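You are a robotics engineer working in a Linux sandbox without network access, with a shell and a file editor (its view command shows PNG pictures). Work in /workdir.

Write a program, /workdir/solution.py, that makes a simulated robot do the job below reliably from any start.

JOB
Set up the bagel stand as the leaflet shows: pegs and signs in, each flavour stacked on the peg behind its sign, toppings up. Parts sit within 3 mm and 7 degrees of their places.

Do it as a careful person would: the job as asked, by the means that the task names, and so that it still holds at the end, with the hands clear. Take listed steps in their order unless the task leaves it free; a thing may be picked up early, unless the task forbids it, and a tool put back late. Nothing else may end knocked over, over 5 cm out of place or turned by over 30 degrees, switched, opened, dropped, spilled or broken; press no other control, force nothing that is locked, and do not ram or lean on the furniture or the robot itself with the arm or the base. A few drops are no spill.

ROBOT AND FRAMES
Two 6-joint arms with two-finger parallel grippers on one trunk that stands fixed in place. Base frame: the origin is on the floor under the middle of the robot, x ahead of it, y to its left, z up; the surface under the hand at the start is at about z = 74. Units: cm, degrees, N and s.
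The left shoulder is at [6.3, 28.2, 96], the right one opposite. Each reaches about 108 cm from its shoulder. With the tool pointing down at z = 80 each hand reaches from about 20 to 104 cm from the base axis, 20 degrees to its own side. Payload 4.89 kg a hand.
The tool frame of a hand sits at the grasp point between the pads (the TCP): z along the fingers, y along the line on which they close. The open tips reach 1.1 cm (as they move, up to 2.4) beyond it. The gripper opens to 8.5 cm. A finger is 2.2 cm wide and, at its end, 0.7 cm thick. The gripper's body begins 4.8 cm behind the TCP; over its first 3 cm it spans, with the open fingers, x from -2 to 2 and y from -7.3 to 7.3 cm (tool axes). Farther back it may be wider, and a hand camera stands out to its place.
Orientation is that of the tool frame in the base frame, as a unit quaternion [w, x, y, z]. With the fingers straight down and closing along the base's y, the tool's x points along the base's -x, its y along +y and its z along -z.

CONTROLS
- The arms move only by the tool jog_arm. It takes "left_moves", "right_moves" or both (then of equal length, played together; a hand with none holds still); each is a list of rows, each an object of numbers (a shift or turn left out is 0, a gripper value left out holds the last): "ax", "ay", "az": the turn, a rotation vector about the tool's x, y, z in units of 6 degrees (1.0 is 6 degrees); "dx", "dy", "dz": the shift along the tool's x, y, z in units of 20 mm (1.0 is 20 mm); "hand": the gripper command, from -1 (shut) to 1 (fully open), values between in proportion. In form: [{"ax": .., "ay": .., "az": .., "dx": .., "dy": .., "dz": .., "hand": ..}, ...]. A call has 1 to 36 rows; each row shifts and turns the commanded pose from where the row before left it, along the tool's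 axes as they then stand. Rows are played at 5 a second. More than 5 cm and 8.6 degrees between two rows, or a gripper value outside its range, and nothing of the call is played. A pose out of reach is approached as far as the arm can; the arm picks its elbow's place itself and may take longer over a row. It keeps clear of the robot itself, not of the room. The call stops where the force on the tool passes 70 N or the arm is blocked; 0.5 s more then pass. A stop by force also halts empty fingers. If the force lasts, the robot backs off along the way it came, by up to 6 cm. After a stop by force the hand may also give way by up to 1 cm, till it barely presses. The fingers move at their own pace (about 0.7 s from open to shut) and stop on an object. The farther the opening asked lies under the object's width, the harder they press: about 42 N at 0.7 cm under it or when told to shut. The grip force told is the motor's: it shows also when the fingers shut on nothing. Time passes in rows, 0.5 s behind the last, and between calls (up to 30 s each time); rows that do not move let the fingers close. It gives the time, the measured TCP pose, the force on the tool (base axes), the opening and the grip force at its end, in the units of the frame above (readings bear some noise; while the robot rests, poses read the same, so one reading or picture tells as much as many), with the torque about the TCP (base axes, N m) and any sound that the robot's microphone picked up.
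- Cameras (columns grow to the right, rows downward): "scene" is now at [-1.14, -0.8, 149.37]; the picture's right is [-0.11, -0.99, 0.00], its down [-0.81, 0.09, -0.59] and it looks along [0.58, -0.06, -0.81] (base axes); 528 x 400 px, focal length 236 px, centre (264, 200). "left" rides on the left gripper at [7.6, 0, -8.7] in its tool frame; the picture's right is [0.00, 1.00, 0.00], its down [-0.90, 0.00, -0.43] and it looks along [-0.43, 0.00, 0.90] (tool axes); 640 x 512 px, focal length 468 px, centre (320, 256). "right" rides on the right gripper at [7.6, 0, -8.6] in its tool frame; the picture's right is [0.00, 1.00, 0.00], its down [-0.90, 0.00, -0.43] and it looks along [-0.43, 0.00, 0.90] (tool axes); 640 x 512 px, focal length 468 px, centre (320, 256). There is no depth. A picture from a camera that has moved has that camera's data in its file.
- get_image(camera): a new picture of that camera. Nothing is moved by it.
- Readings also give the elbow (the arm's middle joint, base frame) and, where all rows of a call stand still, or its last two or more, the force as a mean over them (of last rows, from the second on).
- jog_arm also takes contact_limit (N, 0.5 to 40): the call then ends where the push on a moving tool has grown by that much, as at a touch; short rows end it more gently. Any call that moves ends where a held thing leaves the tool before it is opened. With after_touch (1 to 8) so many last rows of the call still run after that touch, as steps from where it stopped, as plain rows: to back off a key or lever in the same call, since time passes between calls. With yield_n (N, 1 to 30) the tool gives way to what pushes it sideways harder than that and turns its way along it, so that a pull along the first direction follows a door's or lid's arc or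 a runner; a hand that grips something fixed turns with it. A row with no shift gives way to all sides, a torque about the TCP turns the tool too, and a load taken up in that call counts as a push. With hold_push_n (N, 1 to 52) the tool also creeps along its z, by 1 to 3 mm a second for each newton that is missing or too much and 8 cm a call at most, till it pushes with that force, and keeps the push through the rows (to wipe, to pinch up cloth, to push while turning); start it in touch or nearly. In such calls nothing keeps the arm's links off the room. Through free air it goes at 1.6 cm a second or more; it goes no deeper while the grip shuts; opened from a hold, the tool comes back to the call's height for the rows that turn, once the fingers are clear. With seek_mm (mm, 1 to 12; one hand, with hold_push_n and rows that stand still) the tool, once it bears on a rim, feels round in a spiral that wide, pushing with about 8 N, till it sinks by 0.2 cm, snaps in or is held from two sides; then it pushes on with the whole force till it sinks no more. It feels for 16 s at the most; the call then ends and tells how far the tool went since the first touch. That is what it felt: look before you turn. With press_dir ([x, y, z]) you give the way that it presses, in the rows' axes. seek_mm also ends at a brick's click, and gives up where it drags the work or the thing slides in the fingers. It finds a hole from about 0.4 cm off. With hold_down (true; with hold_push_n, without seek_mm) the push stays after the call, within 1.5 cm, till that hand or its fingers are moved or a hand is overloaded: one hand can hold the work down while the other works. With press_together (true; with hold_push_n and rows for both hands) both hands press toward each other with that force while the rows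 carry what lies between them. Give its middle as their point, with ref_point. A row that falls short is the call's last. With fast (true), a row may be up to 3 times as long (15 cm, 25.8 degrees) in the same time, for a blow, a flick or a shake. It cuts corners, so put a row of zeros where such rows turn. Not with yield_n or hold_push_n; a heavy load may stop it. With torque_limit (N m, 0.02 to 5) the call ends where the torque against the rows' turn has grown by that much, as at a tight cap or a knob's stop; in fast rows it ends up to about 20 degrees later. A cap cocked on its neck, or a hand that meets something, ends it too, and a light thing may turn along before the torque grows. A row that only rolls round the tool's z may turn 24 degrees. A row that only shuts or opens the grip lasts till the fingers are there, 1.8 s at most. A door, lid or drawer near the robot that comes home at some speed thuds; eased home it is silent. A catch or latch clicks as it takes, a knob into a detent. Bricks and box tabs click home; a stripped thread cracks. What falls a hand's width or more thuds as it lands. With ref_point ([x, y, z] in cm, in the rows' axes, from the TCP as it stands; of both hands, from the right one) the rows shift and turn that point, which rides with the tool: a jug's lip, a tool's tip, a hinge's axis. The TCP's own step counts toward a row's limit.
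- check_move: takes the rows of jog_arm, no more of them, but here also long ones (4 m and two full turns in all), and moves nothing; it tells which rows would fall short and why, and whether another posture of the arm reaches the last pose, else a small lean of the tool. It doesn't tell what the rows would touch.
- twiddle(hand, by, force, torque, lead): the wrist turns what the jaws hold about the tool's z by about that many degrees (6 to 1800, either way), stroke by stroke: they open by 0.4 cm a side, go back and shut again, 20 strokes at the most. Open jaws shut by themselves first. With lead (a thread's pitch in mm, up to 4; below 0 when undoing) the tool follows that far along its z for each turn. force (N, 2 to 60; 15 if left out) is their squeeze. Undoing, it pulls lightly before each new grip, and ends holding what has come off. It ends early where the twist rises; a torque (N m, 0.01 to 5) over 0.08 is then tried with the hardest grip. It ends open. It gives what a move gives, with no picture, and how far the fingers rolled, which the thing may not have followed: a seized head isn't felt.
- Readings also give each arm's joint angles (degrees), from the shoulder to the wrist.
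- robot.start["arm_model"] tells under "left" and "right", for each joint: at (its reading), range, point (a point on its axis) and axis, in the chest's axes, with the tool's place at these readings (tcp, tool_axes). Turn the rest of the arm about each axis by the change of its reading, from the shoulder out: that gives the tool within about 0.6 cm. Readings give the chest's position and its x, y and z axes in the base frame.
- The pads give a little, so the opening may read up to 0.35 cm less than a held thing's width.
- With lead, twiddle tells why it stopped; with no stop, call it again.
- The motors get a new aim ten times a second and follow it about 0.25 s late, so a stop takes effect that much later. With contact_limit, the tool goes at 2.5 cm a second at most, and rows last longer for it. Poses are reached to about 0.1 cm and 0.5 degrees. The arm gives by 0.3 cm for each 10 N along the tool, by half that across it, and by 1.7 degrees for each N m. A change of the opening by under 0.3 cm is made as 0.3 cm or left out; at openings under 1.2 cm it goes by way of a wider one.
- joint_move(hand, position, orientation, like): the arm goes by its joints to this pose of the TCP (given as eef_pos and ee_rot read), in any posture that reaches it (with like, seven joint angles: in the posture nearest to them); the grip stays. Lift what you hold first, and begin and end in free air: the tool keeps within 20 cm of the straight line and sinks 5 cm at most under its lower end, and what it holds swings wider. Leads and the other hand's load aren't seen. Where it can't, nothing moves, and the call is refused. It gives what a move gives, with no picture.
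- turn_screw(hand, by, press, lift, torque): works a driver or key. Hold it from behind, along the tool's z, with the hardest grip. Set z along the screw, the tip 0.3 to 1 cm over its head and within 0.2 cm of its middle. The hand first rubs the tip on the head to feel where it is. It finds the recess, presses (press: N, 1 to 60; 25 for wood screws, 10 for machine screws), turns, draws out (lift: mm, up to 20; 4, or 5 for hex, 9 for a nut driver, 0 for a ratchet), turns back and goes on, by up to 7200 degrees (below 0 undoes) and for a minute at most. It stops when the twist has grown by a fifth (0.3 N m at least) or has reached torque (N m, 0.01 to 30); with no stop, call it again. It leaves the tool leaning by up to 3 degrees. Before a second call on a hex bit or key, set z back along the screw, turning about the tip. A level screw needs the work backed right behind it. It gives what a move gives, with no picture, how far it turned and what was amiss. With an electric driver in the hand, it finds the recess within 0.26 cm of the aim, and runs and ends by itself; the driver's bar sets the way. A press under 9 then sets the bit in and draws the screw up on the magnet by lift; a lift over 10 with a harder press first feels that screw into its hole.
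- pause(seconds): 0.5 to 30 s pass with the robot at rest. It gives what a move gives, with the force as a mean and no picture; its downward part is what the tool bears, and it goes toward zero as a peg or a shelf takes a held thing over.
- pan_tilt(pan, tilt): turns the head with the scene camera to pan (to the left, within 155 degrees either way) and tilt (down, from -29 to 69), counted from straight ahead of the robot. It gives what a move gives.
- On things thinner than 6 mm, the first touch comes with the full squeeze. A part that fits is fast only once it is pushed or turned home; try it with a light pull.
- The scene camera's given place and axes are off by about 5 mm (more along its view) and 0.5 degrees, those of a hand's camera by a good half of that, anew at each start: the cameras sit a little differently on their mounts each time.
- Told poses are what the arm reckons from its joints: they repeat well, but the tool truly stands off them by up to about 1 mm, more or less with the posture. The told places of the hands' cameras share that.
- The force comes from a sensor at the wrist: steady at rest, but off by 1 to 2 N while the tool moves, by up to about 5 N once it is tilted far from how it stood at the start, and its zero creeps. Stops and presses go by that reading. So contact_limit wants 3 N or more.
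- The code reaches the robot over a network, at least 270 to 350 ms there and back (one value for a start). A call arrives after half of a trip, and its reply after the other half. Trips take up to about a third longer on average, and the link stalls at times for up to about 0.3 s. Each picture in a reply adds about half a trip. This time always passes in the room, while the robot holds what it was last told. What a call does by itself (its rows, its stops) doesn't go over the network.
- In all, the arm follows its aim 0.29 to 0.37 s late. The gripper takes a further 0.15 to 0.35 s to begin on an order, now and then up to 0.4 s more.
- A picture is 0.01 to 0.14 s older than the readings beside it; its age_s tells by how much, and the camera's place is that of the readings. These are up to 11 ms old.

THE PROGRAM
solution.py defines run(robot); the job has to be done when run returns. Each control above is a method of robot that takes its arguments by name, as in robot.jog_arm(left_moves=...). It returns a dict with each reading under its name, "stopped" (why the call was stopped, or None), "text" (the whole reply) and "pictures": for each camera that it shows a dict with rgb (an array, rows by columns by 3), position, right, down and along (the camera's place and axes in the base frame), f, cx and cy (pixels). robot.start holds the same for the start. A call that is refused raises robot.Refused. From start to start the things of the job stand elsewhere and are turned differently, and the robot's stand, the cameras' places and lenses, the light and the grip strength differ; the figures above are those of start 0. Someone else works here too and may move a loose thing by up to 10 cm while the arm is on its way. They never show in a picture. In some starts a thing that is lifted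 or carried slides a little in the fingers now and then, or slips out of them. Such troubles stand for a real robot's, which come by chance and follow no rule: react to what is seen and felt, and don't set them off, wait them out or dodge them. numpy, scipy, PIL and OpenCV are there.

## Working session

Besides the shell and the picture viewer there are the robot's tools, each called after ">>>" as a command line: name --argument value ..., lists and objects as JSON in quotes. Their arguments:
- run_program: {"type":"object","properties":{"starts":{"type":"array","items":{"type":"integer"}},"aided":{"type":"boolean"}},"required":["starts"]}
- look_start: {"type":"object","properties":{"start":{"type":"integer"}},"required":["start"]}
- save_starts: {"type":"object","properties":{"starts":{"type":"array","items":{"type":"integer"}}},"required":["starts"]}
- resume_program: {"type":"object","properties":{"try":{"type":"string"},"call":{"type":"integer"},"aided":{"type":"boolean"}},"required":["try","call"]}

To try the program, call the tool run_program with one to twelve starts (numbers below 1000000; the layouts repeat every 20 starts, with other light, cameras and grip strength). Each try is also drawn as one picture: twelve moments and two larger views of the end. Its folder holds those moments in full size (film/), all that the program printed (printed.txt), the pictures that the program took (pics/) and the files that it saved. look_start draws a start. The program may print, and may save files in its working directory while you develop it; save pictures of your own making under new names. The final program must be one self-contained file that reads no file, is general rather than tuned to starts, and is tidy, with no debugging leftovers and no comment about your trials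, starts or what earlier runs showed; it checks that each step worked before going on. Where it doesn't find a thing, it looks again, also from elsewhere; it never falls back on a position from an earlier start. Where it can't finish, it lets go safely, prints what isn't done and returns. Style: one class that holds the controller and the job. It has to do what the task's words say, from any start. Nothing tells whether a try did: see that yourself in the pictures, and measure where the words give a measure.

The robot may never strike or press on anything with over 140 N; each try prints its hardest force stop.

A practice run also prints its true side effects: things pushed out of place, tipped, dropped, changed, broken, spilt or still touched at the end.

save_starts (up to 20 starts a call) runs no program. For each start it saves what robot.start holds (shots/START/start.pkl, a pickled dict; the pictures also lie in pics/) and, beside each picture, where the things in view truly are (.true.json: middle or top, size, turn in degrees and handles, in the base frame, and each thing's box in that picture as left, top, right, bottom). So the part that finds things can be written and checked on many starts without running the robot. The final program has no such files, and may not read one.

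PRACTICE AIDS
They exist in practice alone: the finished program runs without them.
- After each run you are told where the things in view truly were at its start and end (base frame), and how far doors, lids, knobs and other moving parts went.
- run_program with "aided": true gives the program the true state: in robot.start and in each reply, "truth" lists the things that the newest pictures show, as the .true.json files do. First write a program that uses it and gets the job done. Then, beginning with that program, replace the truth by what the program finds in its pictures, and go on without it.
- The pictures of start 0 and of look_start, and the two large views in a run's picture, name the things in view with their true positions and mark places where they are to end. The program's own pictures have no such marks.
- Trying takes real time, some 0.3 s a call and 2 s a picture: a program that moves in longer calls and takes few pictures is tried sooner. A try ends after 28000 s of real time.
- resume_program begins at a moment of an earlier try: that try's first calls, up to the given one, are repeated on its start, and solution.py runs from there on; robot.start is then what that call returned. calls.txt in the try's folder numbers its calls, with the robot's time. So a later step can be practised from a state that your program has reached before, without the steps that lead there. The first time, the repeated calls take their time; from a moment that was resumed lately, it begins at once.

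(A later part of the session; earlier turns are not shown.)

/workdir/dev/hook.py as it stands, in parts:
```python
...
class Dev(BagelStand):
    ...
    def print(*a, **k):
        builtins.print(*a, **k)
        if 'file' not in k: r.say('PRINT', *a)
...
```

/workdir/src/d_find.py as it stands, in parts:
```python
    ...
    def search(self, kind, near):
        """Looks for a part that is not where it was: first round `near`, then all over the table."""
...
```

```bash
cd /workdir; cat src/c_vision.py src/d_find.py
```

```text
    # ------------------------------------------------------------------ seeing

    @staticmethod
    def contour(form, size):
        """Samples of the lines that can make up a form's silhouette.

        Each has a point, a tangent, an outward direction, the radius of the tube round the line
        and the least cosine between the outward direction and the silhouette's normal.
        """
        samples = []

        def circle(centre, radius, count, outward, tube, cosine):
            for angle in (np.arange(count) + 0.5) * 2 * np.pi / count:
                spoke = np.array([np.cos(angle), np.sin(angle), 0.0])
                samples.append((centre + radius * spoke, np.cross(Z, spoke),
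                                outward[0] * spoke + outward[1] * Z, tube, cosine))

        def line(centre, tangent, length, count, outward, tube, cosine):
            for share in (np.arange(count) + 0.5) / count - 0.5:
                samples.append((centre + share * length * tangent, tangent, outward, tube, cosine))

        half = np.sqrt(0.5)
        if form == 'bagel':
            circle(0 * Z, 1.6, 32, (1, 0), 1.24, 0.0)
            circle(0 * Z, 1.8, 10, (-1, 0), 0.97, 0.0)
        elif form == 'stacked':
            circle(0 * Z, 1.6, 40, (0.82, 0.57), 1.24, 0.66)
        elif form == 'peg':
            for side in (-1, 1):
                line(0 * Z, Z, size[2] - 0.4, 14, side * X, size[0] / 2, 0.0)
                circle(side * size[2] / 2 * Z, size[0] / 2, 10, (half, side * half), 0.0, half)
        elif form == 'marks':
            for column in (-1, 0, 1):
                socket, slot = (np.array([column * PITCH, y, BASE_TOP]) for y in (SOCKET_Y, SLOT_Y))
                circle(socket, 0.95, 20, (-1, 0), 0.0, 0.0)
                for side in (-1, 1):
                    line(slot + side * 0.24 * Y, X, 5.2, 9, -side * Y, 0.0, 0.0)
                    line(slot + side * 2.88 * X, Y, 0.2, 2, -side * X, 0.0, 0.0)
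        else:
            for axis, first, second in itertools.product(range(3), (-1, 1), (-1, 1)):
                outward = np.roll([0, first, second], axis)
                count = int(np.clip(size[axis] * 1.5, 1, max(10, size[axis] / 2)))
                if form != 'sheet' or outward[2] <= 0:
                    line(outward * size / 2, np.eye(3)[axis], 0.92 * size[axis], count, outward * half, 0.0, half)
        return [np.array(column, np.float32) for column in zip(*samples)]

    @staticmethod
    def silhouette(contour, pose, eye):
        """Points and outward normals of a contour seen from `eye`, and which of them are on the
        silhouette. The pose may hold many positions and rotations at once."""
        points, tangents, outward, tube, cosine = contour
        position, back = np.float32(pose[0])[..., None, :], np.float32(pose[1]).swapaxes(-1, -2)
        normals = np.cross(tangents, points - (np.float32(eye) - position) @ np.float32(pose[1]))
        normals /= np.sqrt(np.einsum('...i,...i', normals, normals))[..., None] + 1e-6
        facing = np.einsum('...i,...i', normals, outward)
        normals *= np.sign(facing)[..., None]
        return (points + tube[:, None] * normals) @ back + position, normals @ back, np.abs(facing) >= cosine

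    def look(self, hand):
        """Takes a picture with a hand's camera."""
        picture = self.robot.get_image(camera=hand)['pictures'][hand]
        logs = np.log(cv2.GaussianBlur(np.float32(picture['rgb']), (0, 0), 0.8) + 6)
        view = Record(hand=hand, colours=logs @ OPPONENT.T, focal=picture['f'],
                      centre=np.array([picture['cx'], picture['cy']]) - 0.5,
                      told=(np.array(picture['position']),
                            np.transpose([picture[axis] for axis in ('right', 'down', 'along')])))
        self.mount(view)
        view.fingers = np.zeros(logs.shape[:2], np.uint8)
        position, rotation = self.pose(hand)
        opening = self.reply[hand + '_grip_width']
        tip = self.tip(opening)
        finger = ((1.2, -0.1, 0.9, tip + 0.1), (1.2, -0.1, 1.7, tip - 2.2), (1.2, -0.1, 1.9, tip - 3.8))
        knuckle = ((1.4, 0.0, 2.4, tip - 3.6), (2.0, -1.2, 3.4, tip - 6.0), (2.0, -opening / 2, 3.4, -5.0))
        for side, piece in itertools.product((-1, 1), (finger, knuckle)):
            corners = [(face * x, side * (opening / 2 + y), z)
                       for x, inner, outer, z in piece for face in (-1, 1) for y in (inner, outer)]
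            self.cover(view, view.fingers, position + corners @ rotation.T)
        return view

    def mount(self, view):
        """Sets a view's camera pose from the told one and the arm's calibration."""
        arm = self.arms[view.hand]
        eye, view.axes = self.chain(view.told, (arm.camera_shift, arm.camera_turn))
        view.eye = eye + arm.offset

    @staticmethod
    def project(view, points):
        local = (points - np.float32(view.eye)) @ np.float32(view.axes)
        return np.float32(local[..., :2] / np.maximum(local[..., 2:], 0.5) * view.focal + view.centre)

    def sample(self, view, image, points):
        """Values of an image at points in space; NaN outside of the picture."""
        pixels = self.project(view, points)
        values = cv2.remap(image, pixels.reshape(-1, pixels.shape[-2], 2), None, cv2.INTER_LINEAR,
                           borderValue=(np.nan,) * 3)
        return values.reshape(pixels.shape[:-1] + image.shape[2:])

    def cover(self, view, mask, points):
        cv2.fillConvexPoly(mask, cv2.convexHull(np.int32(np.round(self.project(view, points)))), 1)

    @staticmethod
    def deviation(colours, kind, spread):
        """How far colours lie from a kind's own, which pales where the picture is very bright."""
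        warmth, pinkness, lightness = KINDS[kind][2]
        fade = np.float32(np.interp(colours[..., 2], [4.7, 5.15, 5.5], [1.0, 0.87, 0.5]))
        expected = warmth * fade, pinkness * np.sqrt(fade), lightness
        return np.sqrt(sum(((colours[..., axis] - expected[axis]) / spread[axis]) ** 2 for axis in range(3)))

    def unlikeness(self, view, kind, hidden=()):
        """How far each pixel is from a kind's colour; NaN on the fingers and on hidden things."""
        colours = view.colours - np.float32(self.arms[view.hand].white)
        distance = np.minimum(self.deviation(colours, kind, KINDS[kind][3]), 8)
        mask = view.fingers.copy()
        for thing in hidden:
            points, normals, on = self.silhouette(self.contours[thing.kind], thing.pose, view.eye)
            self.cover(view, mask, (points + 0.25 * normals)[on])
        distance[mask > 0] = np.nan
        return distance

    def rate(self, contour, pose, views, maps, margin, least=0.45):
        """Share of the silhouette that has the right colour inside and another one outside.
        It is marked down where less than the share `least` is in view."""
        total = seen = possible = 0
        for view, distance in zip(views, maps):
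            points, normals, on = self.silhouette(contour, pose, view.eye)
            inner, outer = (self.sample(view, distance, points + side * normals) for side in (-margin, margin))
            match = np.clip((outer - inner) / 1.2, 0, 1) * np.clip((3.4 - inner) / 1.4, 0, 1)
            visible = on & np.isfinite(match)
            total += np.where(visible, match, 0).sum(-1)
            seen += visible.sum(-1)
            possible += on.sum(-1)
        return total / np.maximum(seen, least * possible + 1e-6)

    def edges(self, contour, pose, view, distance, reach):
        """Looks across the silhouette for edges. Gives the points, their normals, how far out
        the edge lies from each, and the width of a pixel there."""
        points, normals, on = self.silhouette(contour, pose, view.eye)
        pixel = float(np.linalg.norm(pose[0] - view.eye)) / view.focal
        reach = np.clip(reach / pixel, 3, 30)
        steps = np.arange(-reach - 2.5, reach + 3, 0.5)
        across = points[:, None] + normals[:, None] * (steps * pixel)[:, None]
        profiles = self.sample(view, distance, across)
        slope = np.nan_to_num(gaussian_filter1d(profiles, 2.2, axis=1, order=1, truncate=2.3)) * 2
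        inside = np.nan_to_num(np.roll(profiles, 5, axis=1), nan=8)
        strength = slope * np.clip((4.2 - inside) / 2, 0, 1) * np.exp(-0.5 * (steps / reach) ** 2)
        row, best = np.arange(len(points)), strength[:, 5:-5].argmax(1) + 5
        for _ in range(2):
            best = np.clip(best + slope[row[:, None], best[:, None] + [-1, 0, 1]].argmax(1) - 1, 1, len(steps) - 2)
        before, peak, after = (slope[row, best + shift] for shift in (-1, 0, 1))
        found = on & (peak > 0.2) & (before > 0) & (after > 0) & (inside[row, best] < 4.2)
        fine = np.clip(0.5 * (before - after) / np.minimum(before - 2 * peak + after, -1e-6), -1, 1)
        return points[found], normals[found], ((steps[best] + 0.5 * fine) * pixel)[found], pixel

    @staticmethod
    def solve(slopes, misses, noise, prior, state):
        """Robust least-squares step for a state that has a zero-mean prior."""
        step = np.zeros(len(state))
        for widen in (4, 2, 1, 1):
            weight = 0.25 / (noise ** 2 + ((misses - slopes @ step) / widen) ** 2) / widen ** 2
            weight /= 1 + ((misses - slopes @ step) / (3 * widen * noise)) ** 2
            step = np.linalg.solve(slopes.T * weight @ slopes + np.diag(prior ** -2),
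                                   slopes.T * weight @ misses - state * prior ** -2)
        return step

    def fit(self, contour, pose, views, maps, freedom, reach=0.7, frame=np.eye(3)):
        """Moves a pose till its silhouette lies on the edges in the views. `freedom` is how far it
        is expected to shift along and turn about each axis of `frame`."""
        state, fitted = np.zeros(6), pose
        for share in (1, 0.7, 0.45, 0.25, 0.15):
            slopes, misses, noise = [], [], []
            for view, distance in zip(views, maps):
                points, normals, miss, pixel = self.edges(contour, fitted, view, distance, reach * share)
                lever = np.radians(np.cross(points - fitted[0], normals))
                slopes.append(np.hstack([normals @ frame, lever @ frame]))
                misses.append(miss)
                noise.append(np.full(len(miss), 0.6 * pixel + 0.02 + 0.1 * reach * share))
            state += self.solve(np.vstack(slopes), np.hstack(misses), np.hstack(noise),
                                np.maximum(freedom, 1e-3), state)
            fitted = pose[0] + frame @ state[:3], self.turn(frame @ state[3:]) @ pose[1]
        return fitted

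    def guesses(self, kind, view, distance, count, tumbled):
        """Random resting poses of a kind that put it on pixels of its colour."""
        rows, columns = np.nonzero(distance < 1.8)
        chosen = self.random.integers(len(rows), size=count)
        rays = np.c_[(np.c_[columns[chosen], rows[chosen]] - view.centre) / view.focal, np.ones(count)] @ view.axes.T
        rotations = self.turn(self.random.uniform(0, 360, (count, 1)) * Z)
        level = np.full(count, TABLE + (0.4 if KINDS[kind][0] == 'bagel' and not tumbled else 0.0))
        if tumbled:
            leans = self.random.normal(0, 25, (count, 3)) * (self.random.random((count, 1)) < 0.4)
            sides = Rotation.create_group('O').as_matrix()[self.random.integers(24, size=count)]
            rotations = rotations @ self.turn(leans) @ sides
            level += self.random.choice([0.0, 0.0, 0.0, 0.5, 1.5, 2.6, 2.6], count)
        size = np.array(KINDS[kind][1])
        spots = np.einsum('nij,nj->ni', rotations, self.random.uniform(-0.45, 0.45, (count, 3)) * size)
        heights = level + np.abs(rotations[:, 2]) @ size / 2 + spots[:, 2]
        return view.eye + rays * ((heights - view.eye[2]) / rays[:, 2])[:, None] - spots, rotations

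    def detect(self, kind, views, hidden=(), tumbled=False, near=None):
        """Finds things of a kind, standing as they should or `tumbled` anyhow, in the whole
        picture or `near` a point. Gives pairs of rating and pose, the best first."""
        contour, maps = self.contours[kind], [self.unlikeness(view, kind, hidden) for view in views]
        margin = {'peg': 0.4, 'sign': 0.4, 'bagel': 0.5}.get(KINDS[kind][0], 1.0)
        seeds = [self.guesses(kind, view, distance, (8000 if tumbled else 2500) // len(views), tumbled)
                 for view, distance in zip(views, maps) if np.count_nonzero(distance < 1.8) > 20]
        if not seeds:
            return []
        positions, rotations = (np.concatenate(part) for part in zip(*seeds))
        if near is not None:
            close = np.linalg.norm((positions - near)[:, :2], axis=1) < 8
            positions, rotations = positions[close], rotations[close]
        if not len(positions):
            return []
        order = np.argsort(-self.rate(contour, (positions, rotations), views, maps, margin))
        cells = np.c_[positions[order] // 2.5, np.abs(rotations[order, 2]).argmax(1)]
        kept = order[np.sort(np.unique(cells, axis=0, return_index=True)[1])[:36]]
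        positions, rotations = positions[kept], rotations[kept]
        free = np.array([1, 1, tumbled, tumbled, tumbled, 1])
        freedom = free * np.repeat([1.3 * margin, 12.0], 3)
        for scale in np.geomspace(1.3, 0.2, 10):
            steps = self.random.normal(size=(len(positions), 36, 6)) * freedom * scale
            steps[:, 0] = 0
            turns = self.turn(steps[..., 3:].reshape(-1, 3)).reshape(len(positions), -1, 3, 3)
            tried = positions[:, None] + steps[..., :3], turns @ rotations[:, None]
            ratings = self.rate(contour, tried, views, maps, margin * (0.5 + 0.5 * scale))
            best = np.arange(len(positions)), ratings.argmax(1)
            positions, rotations, ratings = tried[0][best], tried[1][best], ratings[best]
        found = []
        for index in np.argsort(-ratings)[:12 if tumbled else 36]:
            pose = positions[index], rotations[index]
            if ratings[index] > 0.25 and (tumbled or all(np.linalg.norm(pose[0] - p[0]) > 3 for _, p in found)):
                pose = self.fit(contour, pose, views, maps, freedom, margin)
                found.append((float(self.rate(contour, pose, views, maps, max(0.2, margin * 0.6))), pose))
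        return sorted(found, key=lambda pair: -pair[0])

    def calibrate(self, hand, views, base):
        """Fits a hand camera's place on its mount, together with the base's pose, to views of the
        base's sockets and slots. The first arm fixes the base; the second is shifted to agree."""
        arm, state = self.arms[hand], np.zeros(10)
        prior = np.array([0.4, 0.4, 0.6, 0.4, 0.4, 0.4, 2.0, 2.0, 0.5, 4.0])
        maps = [self.unlikeness(view, 'base') for view in views]
        pose = base.pose
        for reach in (1.0, 0.8, 0.6, 0.4, 0.25, 0.15, 0.1, 0.1):
            slopes, misses, noise = [], [], []
            for view, distance in zip(views, maps):
                points, normals, miss, pixel = self.edges(self.marks, pose, view, distance, reach)
< truncated lines 247-289 >
... -35)):
            for y in (28, 0, -28):
                yield self.overview(x, y, swing)

    def in_front(self, thing, view):
        """The parts that may hide some of a thing."""
        parts = self.parts(thing) + [arm.load for arm in self.arms.values() if arm.load and arm.load is not thing]
        if thing.form not in HANDLING:
            return parts
        limit = np.linalg.norm(thing.pose[0] - view.eye) - 1
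        return [part for part in parts if np.linalg.norm(part.pose[0] - view.eye) < limit
                and np.linalg.norm((part.pose[0] - thing.pose[0])[:2]) > 1.5]

    def match(self, thing, views, freedom, frame=np.eye(3), contour=None, least=0.45):
        """Fits a thing to views, near the pose that it is thought to have. Gives rating and pose."""
        if contour is None:
            contour = self.contours[thing.kind]
            if thing.support is not None:
                surface = thing.support.pose[0][2] + thing.support.size[2] / 2
                bare = thing.pose[0][2] + contour[0] @ thing.pose[1][2] > surface + 0.2
                contour = self.stacked if thing.form == 'bagel' else [column[bare] for column in contour]
        maps = [self.unlikeness(view, thing.kind, self.in_front(thing, view)) for view in views]
        margin = 0.2 if thing.form in HANDLING or contour is self.marks else 0.5
        position, rotation = thing.pose

        def fitted(start):
            pose = self.fit(contour, (start, rotation), views, maps, np.array(freedom), frame=frame)
            return float(self.rate(contour, pose, views, maps, margin, least)), pose

        # A peg's long sides fit almost as well a little nearer or farther off: it gets one start only.
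        first = fitted(position)
        if first[0] > 0.85 or thing.form == 'peg':
            return first
        places = position + self.random.normal(size=(150, 3)) * freedom[:3] @ frame.T
        second = fitted(places[self.rate(contour, (places, rotation), views, maps, 1.5 * margin, least).argmax()])
        return second if second[0] > first[0] + 0.15 else first

    def shown(self, part, view):
        """Share of a part's silhouette that nothing keeps from being seen."""
        points, _, on = self.silhouette(self.contours[part.kind], part.pose, view.eye)
        distance = self.unlikeness(view, part.kind, self.in_front(part, view))
        return np.isfinite(self.sample(view, distance, points))[on].mean()

    def surface(self, part, view):
        """Colours on a grid over the side of a bagel or sign that faces the camera."""
        axis = 2 if part.form == 'bagel' else 1
        side = np.sign((view.eye - part.pose[0]) @ part.pose[1][:, axis])
        if part.form == 'bagel':
            radius, angle = np.mgrid[1.3:2.3:0.05, 0:2 * np.pi:0.025]
            points = radius * np.cos(angle), radius * np.sin(angle), side * np.sqrt(1 - (radius - 1.8) ** 2)
        else:
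            z, x = np.mgrid[-1.9:1.95:0.05, -2.2:2.25:0.05]
            points = x, np.full(x.shape, 0.2 * side), z
        colours = np.float32(view.colours - self.arms[view.hand].white)
        colours[np.isnan(self.unlikeness(view, part.kind, self.in_front(part, view)))] = np.nan
        return self.sample(view, colours, part.pose[0] + np.stack(points, -1) @ part.pose[1].T), side

    def facing(self, part, views):
        """The view that shows a bagel's or sign's face best."""
        normal = part.pose[1][:, 2 if part.form == 'bagel' else 1]
        return max(views, key=lambda view: abs((view.eye - part.pose[0]) @ normal)
                   / np.linalg.norm(view.eye - part.pose[0]) * np.isfinite(self.surface(part, view)[0]).mean())

    def looks_right(self, part, views):
        """Whether a part's colour is nearer to its own flavour's than to any other."""
        if part.form == 'peg':
            return True
        colours = self.surface(part, self.facing(part, views))[0]
        colours = colours[len(colours) // 2 if part.support and part.form == 'sign' else 0:].reshape(-1, 3)
        colours = colours[np.isfinite(colours[:, 0])]
        if len(colours) < 100:
            return False
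        colour = np.median(colours, 0)
        return part.kind == min((kind for kind in KINDS if KINDS[kind][0] == part.form),
                                key=lambda kind: self.deviation(colour, kind, (0.15, 0.03, 0.5)))

    @staticmethod
    def speckle(colours):
        """Fine detail of the lightness along the rows of a grid of colours."""
        lightness = colours[..., 2]
        return np.abs(gaussian_filter1d(lightness, 0.8, axis=1) - gaussian_filter1d(lightness, 3, axis=1))

    def find_top(self, part, views):
        """Turns a part's frame so that z points to a bagel's toppings or to a sign's lettered half."""
        view = self.facing(part, views)
        colours, side = self.surface(part, view)
        detail = np.nan_to_num(self.speckle(colours))
        if part.form == 'bagel':
            plain = np.interp(np.linalg.norm(view.eye - part.pose[0]), [14, 28], [0.05, 0.03])
            wrong = (np.percentile(detail, 93) > plain) != (side > 0)
        else:
            wrong = detail[:len(detail) // 2].sum() > detail[len(detail) // 2:].sum()
        if wrong:
            part.pose = part.pose[0], part.pose[1] @ self.turn(180 * Y)

    def level(self, part, views):
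        """Takes a part to rest squarely on the surface under it, if it looks much as if it did."""
        position, rotation = part.pose
        axis = np.abs(rotation[2]).argmax()
        if part.form == 'peg' and axis != 2:
            up = Z - rotation[:, 2] * rotation[2, 2]
        else:
            up = rotation[:, axis] * np.sign(rotation[2, axis])
        correction = Rotation.align_vectors([Z], [up])[0]
        square = self.thing(part.kind, (position.copy(), correction.as_matrix() @ rotation))
        square.pose[0][2] = self.floor(position) + self.half_height(part, square.pose[1])
        limit = 12 if part.form == 'bagel' else 6
        if np.degrees(correction.magnitude()) < limit and abs(square.pose[0][2] - position[2]) < 0.35:
            part.pose = self.match(square, views, (0.3, 0.3, 0, 0, 0, 2))[1]

    def note_bagels(self, view):
        """Brings the list of the loose bagels up to date with a picture."""
        for bagel in self.parts():
            if bagel.form == 'bagel' and not bagel.placed:
                if self.shown(bagel, view) > 0.9 and self.match(bagel, [view], (0.4, 0.4, 0, 0, 0, 0))[0] < 0.45:
                    self.things = self.others(bagel)
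        for _, flavour, count in COLUMNS:
            kind = flavour + ' bagel'
            if sum(thing.kind == kind for thing in self.things) >= count:
                continue
            for rating, pose in self.detect(kind, [view], self.parts()):
                bagel = self.thing(kind, pose)
                free = all(self.distance(thing, pose[0]) > 1.8 for thing in self.things if thing.form != 'tray')
                if rating > 0.75 and free and self.looks_right(bagel, [view]):
                    bagel.pose[0][2] = self.floor(pose[0]) + bagel.size[2] / 2
                    self.things.append(bagel)

    def find_base(self, view):
        """The base's pose, if the picture shows its outline, sockets and slots."""
        for _, (position, rotation) in self.detect('base', [view], self.parts())[:3]:
            turns = [self.thing('base', (position, self.turn(yaw * Z) @ rotation)) for yaw in (0, 180)]
            rating, pose = max((self.match(base, [view], (1, 1, 0, 0, 0, 3), contour=self.marks) for base in turns),
                               key=lambda pair: pair[0])
            if rating > 0.5:
                return pose
        return None

    def note_fixtures(self, views):
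        """Finds the rack, the trays and the leaflet; what is seated in the rack moves with it."""
        for kind, count, least in (('rack', 1, 0.7), ('tray', 2, 0.62), ('leaflet', 1, 0.6)):
            known = [thing for thing in self.things if thing.kind == kind]
            hidden = [self.base] + [thing for thing in self.things if kind == 'leaflet' and thing.form == 'tray']
            found = [pair for view in views for pair in self.detect(kind, [view], hidden)[:3]
                     if pair[0] > least and (kind != 'leaflet' or abs(pair[1][1][0, 1]) > 0.7)]
            kept = []
            for _, (position, rotation) in sorted(found, key=lambda pair: -pair[0]):
                if len(kept) < count and all(np.linalg.norm(position - other) > 22 for other in kept):
                    kept.append(position)
                    if rotation[0, 1] < 0:
                        rotation = self.turn(180 * Z) @ rotation
                    fixture = self.thing(kind, (position, rotation))
                    if kind == 'leaflet':
                        fixture.size = np.array([42.0, 14.0, 32.0])
                        fixture.pose = self.chain(fixture.pose, (np.array([0, 6.0, 14.0]), np.eye(3)))
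                    same = [thing for thing in known if np.linalg.norm(thing.pose[0] - fixture.pose[0]) < 14]
                    if same and kind != 'leaflet' and np.linalg.norm(same[0].pose[0] - position) > 1.5:
                        self.shift(same[0], fixture.pose)
                    elif not same and len(known) < count:
                        self.things.append(fixture)

    def note_rack(self, rack):
        """Looks which pegs and signs stand in the rack."""
        self.things = [thing for thing in self.things if thing.support is not rack]
        hand = self.hand_for(rack.pose[0])
        square = self.angles(rack.pose[1])[2] + 90 - self.bearing(hand, rack.pose[0])
        views = [self.view(hand, rack.pose[0] + 3 * Z, 33, square + swing, lean) for swing, lean in ((0, 28), (25, 40))]
        rack.pose = self.match(rack, views, (1, 1, 0, 0, 0, 3))[1]
        for (form, y), column in itertools.product((('sign', RACK_SIGN_Y), ('peg', RACK_PEG_Y)), (-1, 0, 1)):
            options = []
            for kind in (kind for kind in KINDS if KINDS[kind][0] == form):
                place = np.array([column * RACK_PITCH, y, RACK_FLOOR + KINDS[kind][1][2] / 2])
                part = self.thing(kind, self.chain(rack.pose, (place, np.eye(3))))
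                part.support = rack
                rating, part.pose = self.match(part, views, (0.4, 0.4, 0, 0, 0, 1))
                if rating > 0.4 and self.looks_right(part, views):
                    options.append((rating, part))
            if options:
                self.things.append(max(options, key=lambda pair: pair[0])[1])

    def survey(self):
        """Finds everything on the table and calibrates both hand cameras on the base."""
        views, pose = [], None
        for view in self.overviews():
            views.append(view)
            pose = pose or self.find_base(view)
            if pose and len(views) >= 3:
                break
        else:
            raise RuntimeError('the base was not found')
        self.base = self.thing('base', pose)
        self.things.append(self.base)
        self.note_fixtures(views)
        for hand in ('right', 'left'):
            self.calibrate_arm(hand, fixes_base=hand == 'right')
        for view in views:
            self.mount(view)
        self.things = [self.base]
        self.note_fixtures(views)
        for view in views:
            self.note_bagels(view)
        for rack in [thing for thing in self.things if thing.kind == 'rack']:
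            self.note_rack(rack)

    def calibrate_arm(self, hand, fixes_base):
        arm = self.arms[hand]
        for _ in range(3):
            target = self.base.pose[0] + BASE_TOP * Z
            views = [self.view(hand, target, *place)
                     for place in ((38, 0, 5), (27, -70, 25), (27, 0, 42), (27, 70, 25), (25, 0, 0))]
            rating, pose = self.calibrate(hand, views, self.base)
            if rating > 0.8 and fixes_base:
                arm.offset = (TABLE + BASE_TOP - pose[0][2]) * Z
                self.base.pose = pose[0] + arm.offset, pose[1]
            elif rating > 0.8:
                arm.offset = self.base.pose[0] - pose[0]
            if rating > 0.8 and np.linalg.norm(arm.offset[:2]) < 0.5:
                arm.aim = self.pose(hand)
                return
            arm.offset, arm.camera_shift, arm.camera_turn = np.zeros(3), np.zeros(3), np.eye(3)
            self.refind_base(hand)
        raise RuntimeError('the %s camera could not be calibrated' % hand)

    def refind_base(self, hand):
        for place in ((40, 0, 15), (45, 60, 25), (52, -60, 15)):
            pose = self.find_base(self.view(hand, self.base.pose[0], *place))
            if pose:
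                return self.shift(self.base, pose)
        raise RuntimeError('the base was not found again')

    def check_base(self, view):
        """Follows the base in a picture taken over it; false if it is no longer there."""
        rating, pose = self.match(self.base, [view], (0.2, 0.2, 0, 0, 0, 0.7), contour=self.marks, least=0.2)
        if rating > 0.65:
            self.shift(self.base, pose)
            return True
        return self.match(self.base, [view], (0.1, 0.1, 0, 0, 0, 0.3), least=0.1)[0] > 0.5

    def inspect(self, kind, position):
        """Looks closely, from four sides, for a part in any pose near a place."""
        hand = self.hand_for(position)
        views = [self.view(hand, position, 28, *place) for place in ((-80, 35), (0, 32), (0, 3), (80, 35))]
        for rating, pose in self.detect(kind, views, self.parts(), True, position)[:3]:
            part = self.thing(kind, pose)
            for _ in range(2):
                part.pose = self.match(part, views, (0.5, 0.5, 0.5, 20, 20, 20))[1]
            if rating > 0.6 and self.looks_right(part, views):
                self.level(part, views)
                if part.form != 'peg':
                    self.find_top(part, views)
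                self.things.insert(0, part)
                return part
        return None

    def search(self, kind, near):
        """Looks for a part that is not where it was: first round `near`, then all over the table."""
        first = (self.view(self.hand_for(near), np.r_[near[:2], TABLE + 2], 42, *place)
                 for place in ((0, 8), (70, 30)) if near is not None)
        tried = []
        for view in itertools.chain(first, self.overviews()):
            self.note_fixtures([view])
            hidden = self.parts() + [thing for thing in self.things if thing.kind == 'rack']
            for rating, (position, _) in self.detect(kind, [view], hidden, True):
                if rating > 0.6 and all(np.linalg.norm((position - other)[:2]) > 5 for other in tried):
                    tried.append(position)
                    part = self.inspect(kind, position)
                    if part:
                        return part
        return self.inspect(kind, np.r_[near[:2], TABLE + 2]) if near is not None else None
```

```bash
cd /workdir; cat build.sh dev/ed.py dev/hook.py dev/sum.py dev/tr.sh dev/x4.py dev/x5.py; ls runs 2>/dev/null | tail; ls
```

```text
#!/bin/bash
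# build.sh [dev [python line]]
cd /workdir
cat src/[a-f]_*.py > solution.py
if [ "$1" = dev ]; then python3 - "$2" <<'P'
import sys
open('/workdir/solution.py','a').write(open('/workdir/dev/hook.py').read().replace('#FAULTS#',sys.argv[1]))
P
fi
python3 -c "import ast;ast.parse(open('/workdir/solution.py').read())"
def rep(f,*pairs):
    p='/workdir/src/'+f; s=open(p).read()
    for a,b in zip(pairs[::2],pairs[1::2]):
        assert s.count(a)==1,(f,a,s.count(a)); s=s.replace(a,b)
    open(p,'w').write(s)


# ======================= development harness (not part of the final program)
import pickle, copy, sys, time, traceback
np.set_printoptions(suppress=True, linewidth=200, precision=2)
FAULT = {}
#FAULTS#
class Rec:
    def __init__(s, robot):
        s.r = robot; s.start = robot.start; s.Refused = robot.Refused; s.n = 0; s.clock = robot.start['clock']; s.f = open('trace.txt', 'w'); s.truth = None; s.pics = 0
    def say(s, *a):
        print('%4d %6.1f' % (s.n, s.clock), *a, file=s.f, flush=True)
    def __getattr__(s, name):
        def call(**kw):
            s.n += 1
            try: r = getattr(s.r, name)(**kw)
            except s.Refused as e:
                s.say('  REFUSED', name, e); raise
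            s.clock = r.get('clock', s.clock)
            if name == 'get_image': s.truth = r.get('truth'); s.pics += 1; s.pic = {k: v for k, v in r['pictures'][kw['camera']].items() if k != 'rgb'}
            if name == 'check_move' and 'fall short' in r['text']: s.say('  unreachable', r['text'][:200])
            if name == 'jog_arm':
                h = 'left' if 'left_moves' in kw else 'right'
                s.say('    jog', h[0], len(kw[h + '_moves']), np.array(r[h + '_eef_pos']), 'w', r[h + '_grip_width'], r[h + '_finger_force'], 'F', np.array(r[h + '_ft_force']),
                      {k: v for k, v in kw.items() if 'moves' not in k} or '', r['stopped'] or '', r.get('sound') or r.get('sounds') or '')
            return r
        return call
def stack():
    f = sys._getframe(2); o = []
    while f:
        if f.f_code.co_name in BagelStand.__dict__ and f.f_code.co_qualname.startswith('BagelStand'): o.append(f.f_code.co_name)
        f = f.f_back
    return '<'.join(o[:3])
class Dev(BagelStand):
    def __init__(s, robot):
        s.log = []; s.counts = {}; super().__init__(robot)
    def look(s, hand):
        v = super().look(hand); v.i = len(s.log); v.truth = s.robot.truth
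        s.log.append(dict(h=hand, tag=stack(), n=s.robot.n, k=s.robot.pics, pic=s.robot.pic, truth=v.truth,
                          last={k: x for k, x in s.reply.items() if k not in ('pictures', 'truth', 'arm_model')},
                          state=copy.deepcopy((s.arms, s.things, s.base))))
        s.robot.say('  look', v.i, hand, stack()); return v
    def err(s, kind, pose, truth):
        c = [t for t in truth or [] if t['name'].endswith(kind)]
        if not c: return ''
        t = min(c, key=lambda t: np.linalg.norm(pose[0] - t['centre']))
        return 'err %s tilt %s' % (pose[0] - t['centre'], t.get('tilt'))
    def match(s, thing, views, *a, **k):
        r, p = super().match(thing, views, *a, **k); w = stack()
        if not w.startswith('note_'):
            s.robot.say('    match', thing.kind, w.split('<')[0], '%.2f' % r, 'moved', p[0] - thing.pose[0], s.angles(p[1] @ thing.pose[1].T).round(1), s.err(thing.kind, p, views[-1].truth))
        return r, p
    def find_top(s, part, views):
        c, side = s.surface(part, s.facing(part, views)); d = np.nan_to_num(s.speckle(c)); before = part.pose[1]
        super().find_top(part, views)
        s.robot.say('    top', part.kind, 'p93 %.3f' % np.percentile(d, 93), 'seen %.2f' % np.isfinite(c).mean(), 'halves %.0f %.0f' % (d[:len(d) // 2].sum(), d[len(d) // 2:].sum()), 'z', part.pose[1][:, 2], 'FLIPPED' * (before is not part.pose[1]))
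    def survey(s):
        super().survey()
        for h, a in s.arms.items(): s.robot.say('arm', h, a.offset, a.camera_shift, s.angles(a.camera_turn), a.white)
        T = [t for e in s.log for t in e['truth'] or []]
        for t in s.things: s.robot.say('thing', t.kind, t.pose[0], '%.1f' % s.angles(t.pose[1])[2], s.err(t.kind, t.pose, T))
        if len(s.things) != 21: print('survey found', len(s.things))
    def attempt(s, seat):
        s.robot.say('ATTEMPT', seat.kind, seat.position); s.seat = seat; s.counts['attempts'] = s.counts.get('attempts', 0) + 1
        super().attempt(seat)
    def choose(s, part, seat):
        p = super().choose(part, seat)
        s.robot.say('  plan', p.hand, '%.2f' % p.cost, 'seat' if p.seat else 'ASIDE', s.split(p.hand, p.pick), s.split(p.hand, p.goal)); return p
    def inspect(s, kind, position):
        p = super().inspect(kind, position)
        s.robot.say('  inspect', kind, position, '->', p and (p.pose[0], p.pose[1][2], s.err(kind, p.pose, s.robot.truth))); return p
    def detect(s, kind, views, hidden=(), tumbled=False, near=None):
        f = super().detect(kind, views, hidden, tumbled, near)
        if tumbled or 'bagel' not in kind: s.robot.say('    detect', kind, [v.i for v in views], *['%.2f %s' % (r, p[0].round(1)) for r, p in f[:3]])
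        return f
    def insert(s, plan):
        part = s.arms[plan.hand].load; n = s.counts[part.kind] = s.counts.get(part.kind, 0) + 1
        if (part.kind, n) in FAULT:
            x, y, z, roll = FAULT[part.kind, n]; h = plan.hand
            p = s.chain(s.base.pose, (np.array([x, y, 0.]), np.eye(3)))[0]; p[2] = z
            R = s.pose(h)[1]; R = R @ s.turn(roll * Y)
            s.travel(h, (p - R @ part.hold[0], R)); s.robot.say('  FAULT drop'); s.grip(h, 8.5); s.robot.pause(seconds=1)
            part.pose = s.chain(s.pose(h), part.hold)
            raise RuntimeError('the %s was dropped on purpose' % part.kind)
        return super().insert(plan)
def run(robot):
    r = Rec(robot); s = Dev(r); t = time.process_time()
    global print
    import builtins
    def print(*a, **k):
        builtins.print(*a, **k)
        if 'file' not in k: r.say('PRINT', *a)
    try: s.work()
    except Exception: print(traceback.format_exc())
    finally:
        pickle.dump(s.log, open('log.pkl', 'wb'))
        print('clock %.0f cpu %.0f calls %d pics %d attempts %d' % (r.clock, time.process_time() - t, r.n, r.pics, s.counts.get('attempts', 0)))
import pickle,sys,glob,re,numpy as np
np.set_printoptions(suppress=True,linewidth=200,precision=2)
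COL={'flax':-1,'sesame':0,'beetroot':1}
for d in sorted(glob.glob(f'/workdir/runs/{sys.argv[1]}*')):
    T=open(d+'/trace.txt').read().split('\n'); L=pickle.load(open(d+'/log.pkl','rb'))
    print('==',d.split('/')[-1],' | '.join(l.split()[0]+' '+l.split('PRINT')[1].strip()[:110] for l in T if 'PRINT' in l))
    mins={}
    for l in T:
        m=re.search(r'match (.*) (approach|check_hold|check_base|seated) (\d\.\d\d)',l)
        if m and float(m[3])>.02: mins.setdefault(m[2][-4:]+'-'+m[1].split()[-1][:3],[]).append(float(m[3]))
    print('   min',' '.join(f'{k}:{min(v):.2f}' for k,v in sorted(mins.items())),'seeks',[l.split()[0] for l in T if 'seek_mm' in l],'maxgrip',max([float(m[2]) for l in T for m in [re.search(r'\] w ([45]\.\d+) (\d+\.\d+)',l)] if m and float(m[2])<12]+[0]))
    tr=[e['truth'] for e in L if e['truth']]
    if not tr: continue
    b=[t for u in tr for t in u if 'base' in t['name']]; moved=np.subtract(b[-1]['centre'],b[0]['centre']); b=b[-1]; a=np.radians(b['yaw']); R=np.array([[np.cos(a),-np.sin(a)],[np.sin(a),np.cos(a)]])
    fin={}
    for u in tr:
        for t in u:
            if 'base' in t['name']: continue
            l=R.T@np.subtract(t['centre'],b['centre'])[:2]; c=round(l[0]/8.8); k=t['name'].split()[1]
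            e=l-[c*8.8,-4.4 if k=='sign' else 2]
            if np.linalg.norm(e)<1 and abs(c)<2:
                z=t['centre'][2]; key=(k[0],c,round((z-77.6)/2) if k=='bagel' else 0); fin[key]=(np.linalg.norm(e),t['tilt'],z)
    print('   base moved',moved,' '.join(f"{k[0]}{k[1]+1}{k[2] if k[0]=='b' else ''}:{v[0]*100:.0f}"+(f"/{v[1]}" if v[1] else '') for k,v in sorted(fin.items()) if k[2]<(4 if k[1]==0 else 3)))
#!/bin/bash
# tr.sh run from to [grep -v pattern]
awk -v a=$2 -v b=$3 '$1>=a && $1<=b {$2="";print}' /workdir/runs/$1/trace.txt | grep -v "${4:-zzzz}" | sed -e 's/stopped in row/STOP/; s/the force on the tool changed.*/touch/; s/; the commanded pose.*//; s/, .press_dir.*]}//; s/<attempt<fill//' | cut -c1-${W:-170}

def run(robot):
    S=BagelStand(robot)
    bag=[t for t in robot.start['truth'] if 'bagel' in t['name']]
    side={h:[t for t in bag if (t['centre'][1]>0)==(h=='left')] for h in SIDES}
    def g(W,n):
        r=S.reply=robot.jog_arm(**{h+'_moves':[{'hand':W[h]/4.25-1}]*n for h in SIDES})
        return {h:f"{r[h+'_finger_force']:.1f}"+(f"!({r[h+'_grip_width']})" if h in (r['stopped'] or '') else '') for h in SIDES}
    for k in range(4):
        W={}; out={h:[] for h in SIDES}
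        for h in SIDES:
            t=side[h][k]; p=np.array(t['centre']); rel=(6,8,11,7)[k]+(h=='left')
            yaw=min((t['yaw']+rel-90+36*j for j in range(-12,12)),key=lambda a:abs(a-S.bearing(h,p)))
            R=S.tool(yaw); goal=(p+1.3*Z,R); S.arms[h].aim=S.pose(h)
            S.move(h,S.raised(S.pose(h),5),(np.r_[p[:2],84],R),S.raised(goal,1.5),goal,opening=6.6)
            W[h]=5.6*np.cos(np.radians(18-rel))-0.15; out[h].append(f'{h} rel {rel} {W[h]:.2f}:')
        for c in range(16):
            o=g(W,4)
            for h in SIDES: out[h].append(o[h])
            g({h:W[h]+.5 for h in SIDES},1)
        for h in SIDES: print(*out[h])
        g({h:6.6 for h in SIDES},1)

def run(robot):
    S=BagelStand(robot)
    bag=[t for t in robot.start['truth'] if 'bagel' in t['name']]
    for k,t in enumerate(bag[:8]):
        p=np.array(t['centre']); h='left' if p[1]>0 else 'right'; rel=(0,17,6,10,1,16,7,3)[k]; d=(.06,.06,.06,.1,.1,.1,.14,.14)[k]; pitch=36*(k%2)
        yaw=min((t['yaw']+rel-90+36*j for j in range(-12,12)),key=lambda a:abs(a-S.bearing(h,p)))
        R=S.tool(yaw,pitch); goal=(p+R@np.array([-.55,0,-1.4]),R) if pitch else (p+1.25*Z,R)
        if pitch and (R[2,0]<0): print('sign?')
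        if pitch:
            part=S.thing('flax bagel',(p,np.eye(3))); goal=min((g for g,w in S.grasps(part)),key=lambda g:-np.trace(g[1].T@R))
            goal=(p+S.turn(S.angles(R@goal[1].T))@(goal[0]-p),R)
        S.move(h,S.raised(S.pose(h),5),(np.r_[p[:2],88],R),S.backed(goal,3),goal,opening=6.6)
        W=5.6*np.cos(np.radians(18-rel))-d
        F=[S.grip(h,W)]+[robot.pause(seconds=.5)[h+'_finger_force'] for _ in range(4)]
        st=[S.move(h,S.raised(goal,2.6),step=.8)]; G=[S.reply[h+'_finger_force']]
        up=S.raised(goal,12); far=(up[0]+[-15,0,0],S.turn(60*Z)@R)
        for w in (far,up,far,up): st.append(S.move(h,w)); G.append(S.reply[h+'_finger_force'])
        r=robot.get_image(camera=h); q=min(r['truth'],key=lambda u:np.linalg.norm(np.array(u['centre'])-p-12*Z))
        print(t['name'],h,'rel',rel,'d',d,'pitch',pitch,F,G,[s[:50] for s in st if s],'slid',(np.array(q['centre'])-p-(S.pose(h)[0]-goal[0])).round(2),q['tilt'],S.reply[h+'_ft_force'])
        S.move(h,goal,step=2); S.grip(h,6.6); S.move(h,S.backed(goal,5))
017_start7
018_start14
018_start15
018_start16
018_start7
019_start14
020_start14
021_start14
022_start14
023_start14
build.sh
dev
pics
runs
shots
solution.py
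src
start0
view
```

```bash
cd /workdir; cat runs/023_start14/printed.txt | head -20; python3 - <<'P'
import re,glob,collections
c=collections.Counter()
for f in glob.glob('/workdir/runs/01[678]*/trace.txt'):
    for l in open(f):
        m=re.search(r'\] w (\d+\.\d+) (\d+\.\d+)',l)
        if m and float(m[1])>6.3: c[m[2]]+=1
print(sorted(c.items(),key=lambda x:float(x[0])))
P
sed -n 243,262p src/c_vision.py; sed -n 1,30p src/d_find.py
```

```text
flax bagel left rel 0 d 0.06 pitch 0 [0.0, 0.2, 0.1, 0.1, 0.1] [0.2, 0.2, 0.1, 0.0, 0.1] [] slid [  0.02   0.04 -12.02] 0 [1.0, 0.0, -0.7]
flax bagel left rel 17 d 0.06 pitch 36 [0.7, 0.1, 0.9, 0.5, 0.6] [0.4, 0.6, 0.3, 0.6, 1.0] [] slid [0.01 0.04 0.03] 0 [0.4, -1.1, -1.0]
flax bagel right rel 6 d 0.06 pitch 0 [0.2, 0.1, 0.2, 0.1, 0.3] [0.3, 0.4, 0.2, 0.0, 0.7] [] slid [-0.04  0.09 -0.07] 1 [-0.4, -0.3, 0.7]
sesame bagel left rel 10 d 0.1 pitch 36 [0.8, 0.8, 0.5, 0.3, 0.8] [1.0, 1.3, 0.3, 0.4, 0.5] [] slid [-0.01  0.02 -0.  ] 0 [0.5, -1.7, -0.2]
sesame bagel left rel 1 d 0.1 pitch 0 [0.1, 0.0, 0.0, 0.1, 0.1] [0.0, 0.0, 0.1, 0.1, 0.1] [] slid [  2.87  -0.14 -12.05] 0 [-0.4, 0.3, -0.6]
sesame bagel right rel 16 d 0.1 pitch 36 [1.0, 0.7, 0.9, 0.7, 1.0] [0.4, 0.6, 0.6, 0.9, 1.0] [] slid [ 0.01 -0.03 -0.02] 0 [-0.7, 0.0, 0.4]
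sesame bagel right rel 7 d 0.14 pitch 0 [1.7, 0.8, 1.5, 1.1, 1.8] [1.1, 1.6, 1.0, 1.2, 1.3] [] slid [0.04 0.01 0.  ] 0 [-0.1, -0.1, 0.0]
beetroot bagel left rel 3 d 0.14 pitch 36 [0.2, 0.4, 0.8, 1.1, 0.9] [0.9, 0.5, 0.5, 0.7, 0.9] [] slid [-0.06  0.01 -0.06] 0 [0.9, -0.3, -0.8]
[('0.0', 910), ('0.1', 963), ('0.2', 108), ('0.3', 6)]
        for reach in (1.0, 0.8, 0.6, 0.4, 0.25, 0.15, 0.1, 0.1):
            slopes, misses, noise = [], [], []
            for view, distance in zip(views, maps):
                points, normals, miss, pixel = self.edges(self.marks, pose, view, distance, reach)
                swing = np.radians(np.cross(points - view.eye, normals))
                lever = np.radians(np.cross(points - pose[0], normals))
                slopes.append(np.hstack([-normals @ view.axes, -swing @ view.axes, normals, lever[:, 2:]]))
                misses.append(miss)
                noise.append(np.full(len(miss), 0.5 * pixel + 0.15 * reach))
            state += self.solve(np.vstack(slopes), np.hstack(misses), np.hstack(noise), prior, state)
            arm.camera_shift, arm.camera_turn = state[:3].copy(), self.turn(state[3:6])
            pose = base.pose[0] + state[6:9], self.turn(state[9] * Z) @ base.pose[1]
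            for view in views:
                self.mount(view)
        rating = self.rate(self.marks, pose, views, maps, 0.15)
        spots = pose[0] + np.mgrid[-11:12:2, -2.5:0.5, BASE_TOP:2].reshape(3, -1).T @ pose[1].T
        arm.white = np.nanmedian([self.sample(view, view.colours, spots) for view in views], (0, 1)) * [1, 1, 0]
        return rating, pose

    # ------------------------------------------------------------------ finding things

    def view(self, hand, target, distance, swing, lean):
        """Looks at a point from a distance, leaning from the vertical and swung round from the
        arm's own direction; from farther off, or more upright, where that is not free."""
        arm = self.arms[hand]
        if arm.load is None:
            self.use(hand)
        balls = self.body(8.5, arm.load)
        for share, more in itertools.product((1.0, 0.6, 0.2), (0, 3, 6, 10)):
            rotation = self.tool(self.bearing(hand, target) + swing * max(share, 0.5), 25.5 - lean * share)
            position = target - rotation @ (np.array([7.6, 0, -8.7]) + (distance + more) * np.array([-0.43, 0, 0.9]))
            poses = position[None], rotation[None]
            if (position[2] > 90 and self.clearance(hand, poses, balls, self.things)[0] > 2
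                    and 24 < self.wrist(hand, poses)[1][0] < 80):
                self.travel(hand, (position, rotation), opening=None if arm.load else 8.5)
                break
        return self.look(hand)

    def overview(self, x, y, swing=0.0):
        """A picture from high above a place on the table."""
        target = np.array([x, y, TABLE + 1])
        hand = self.hand_for(target)
        return self.view(hand, target, 56, swing - self.bearing(hand, target), 15)

    def overviews(self):
        """Pictures of the whole table, one after the other, from ever more places."""
        for x, swing in ((56, 0), (42, 35), (68, -35)):
            for y in (28, 0, -28):
                yield self.overview(x, y, swing)
```

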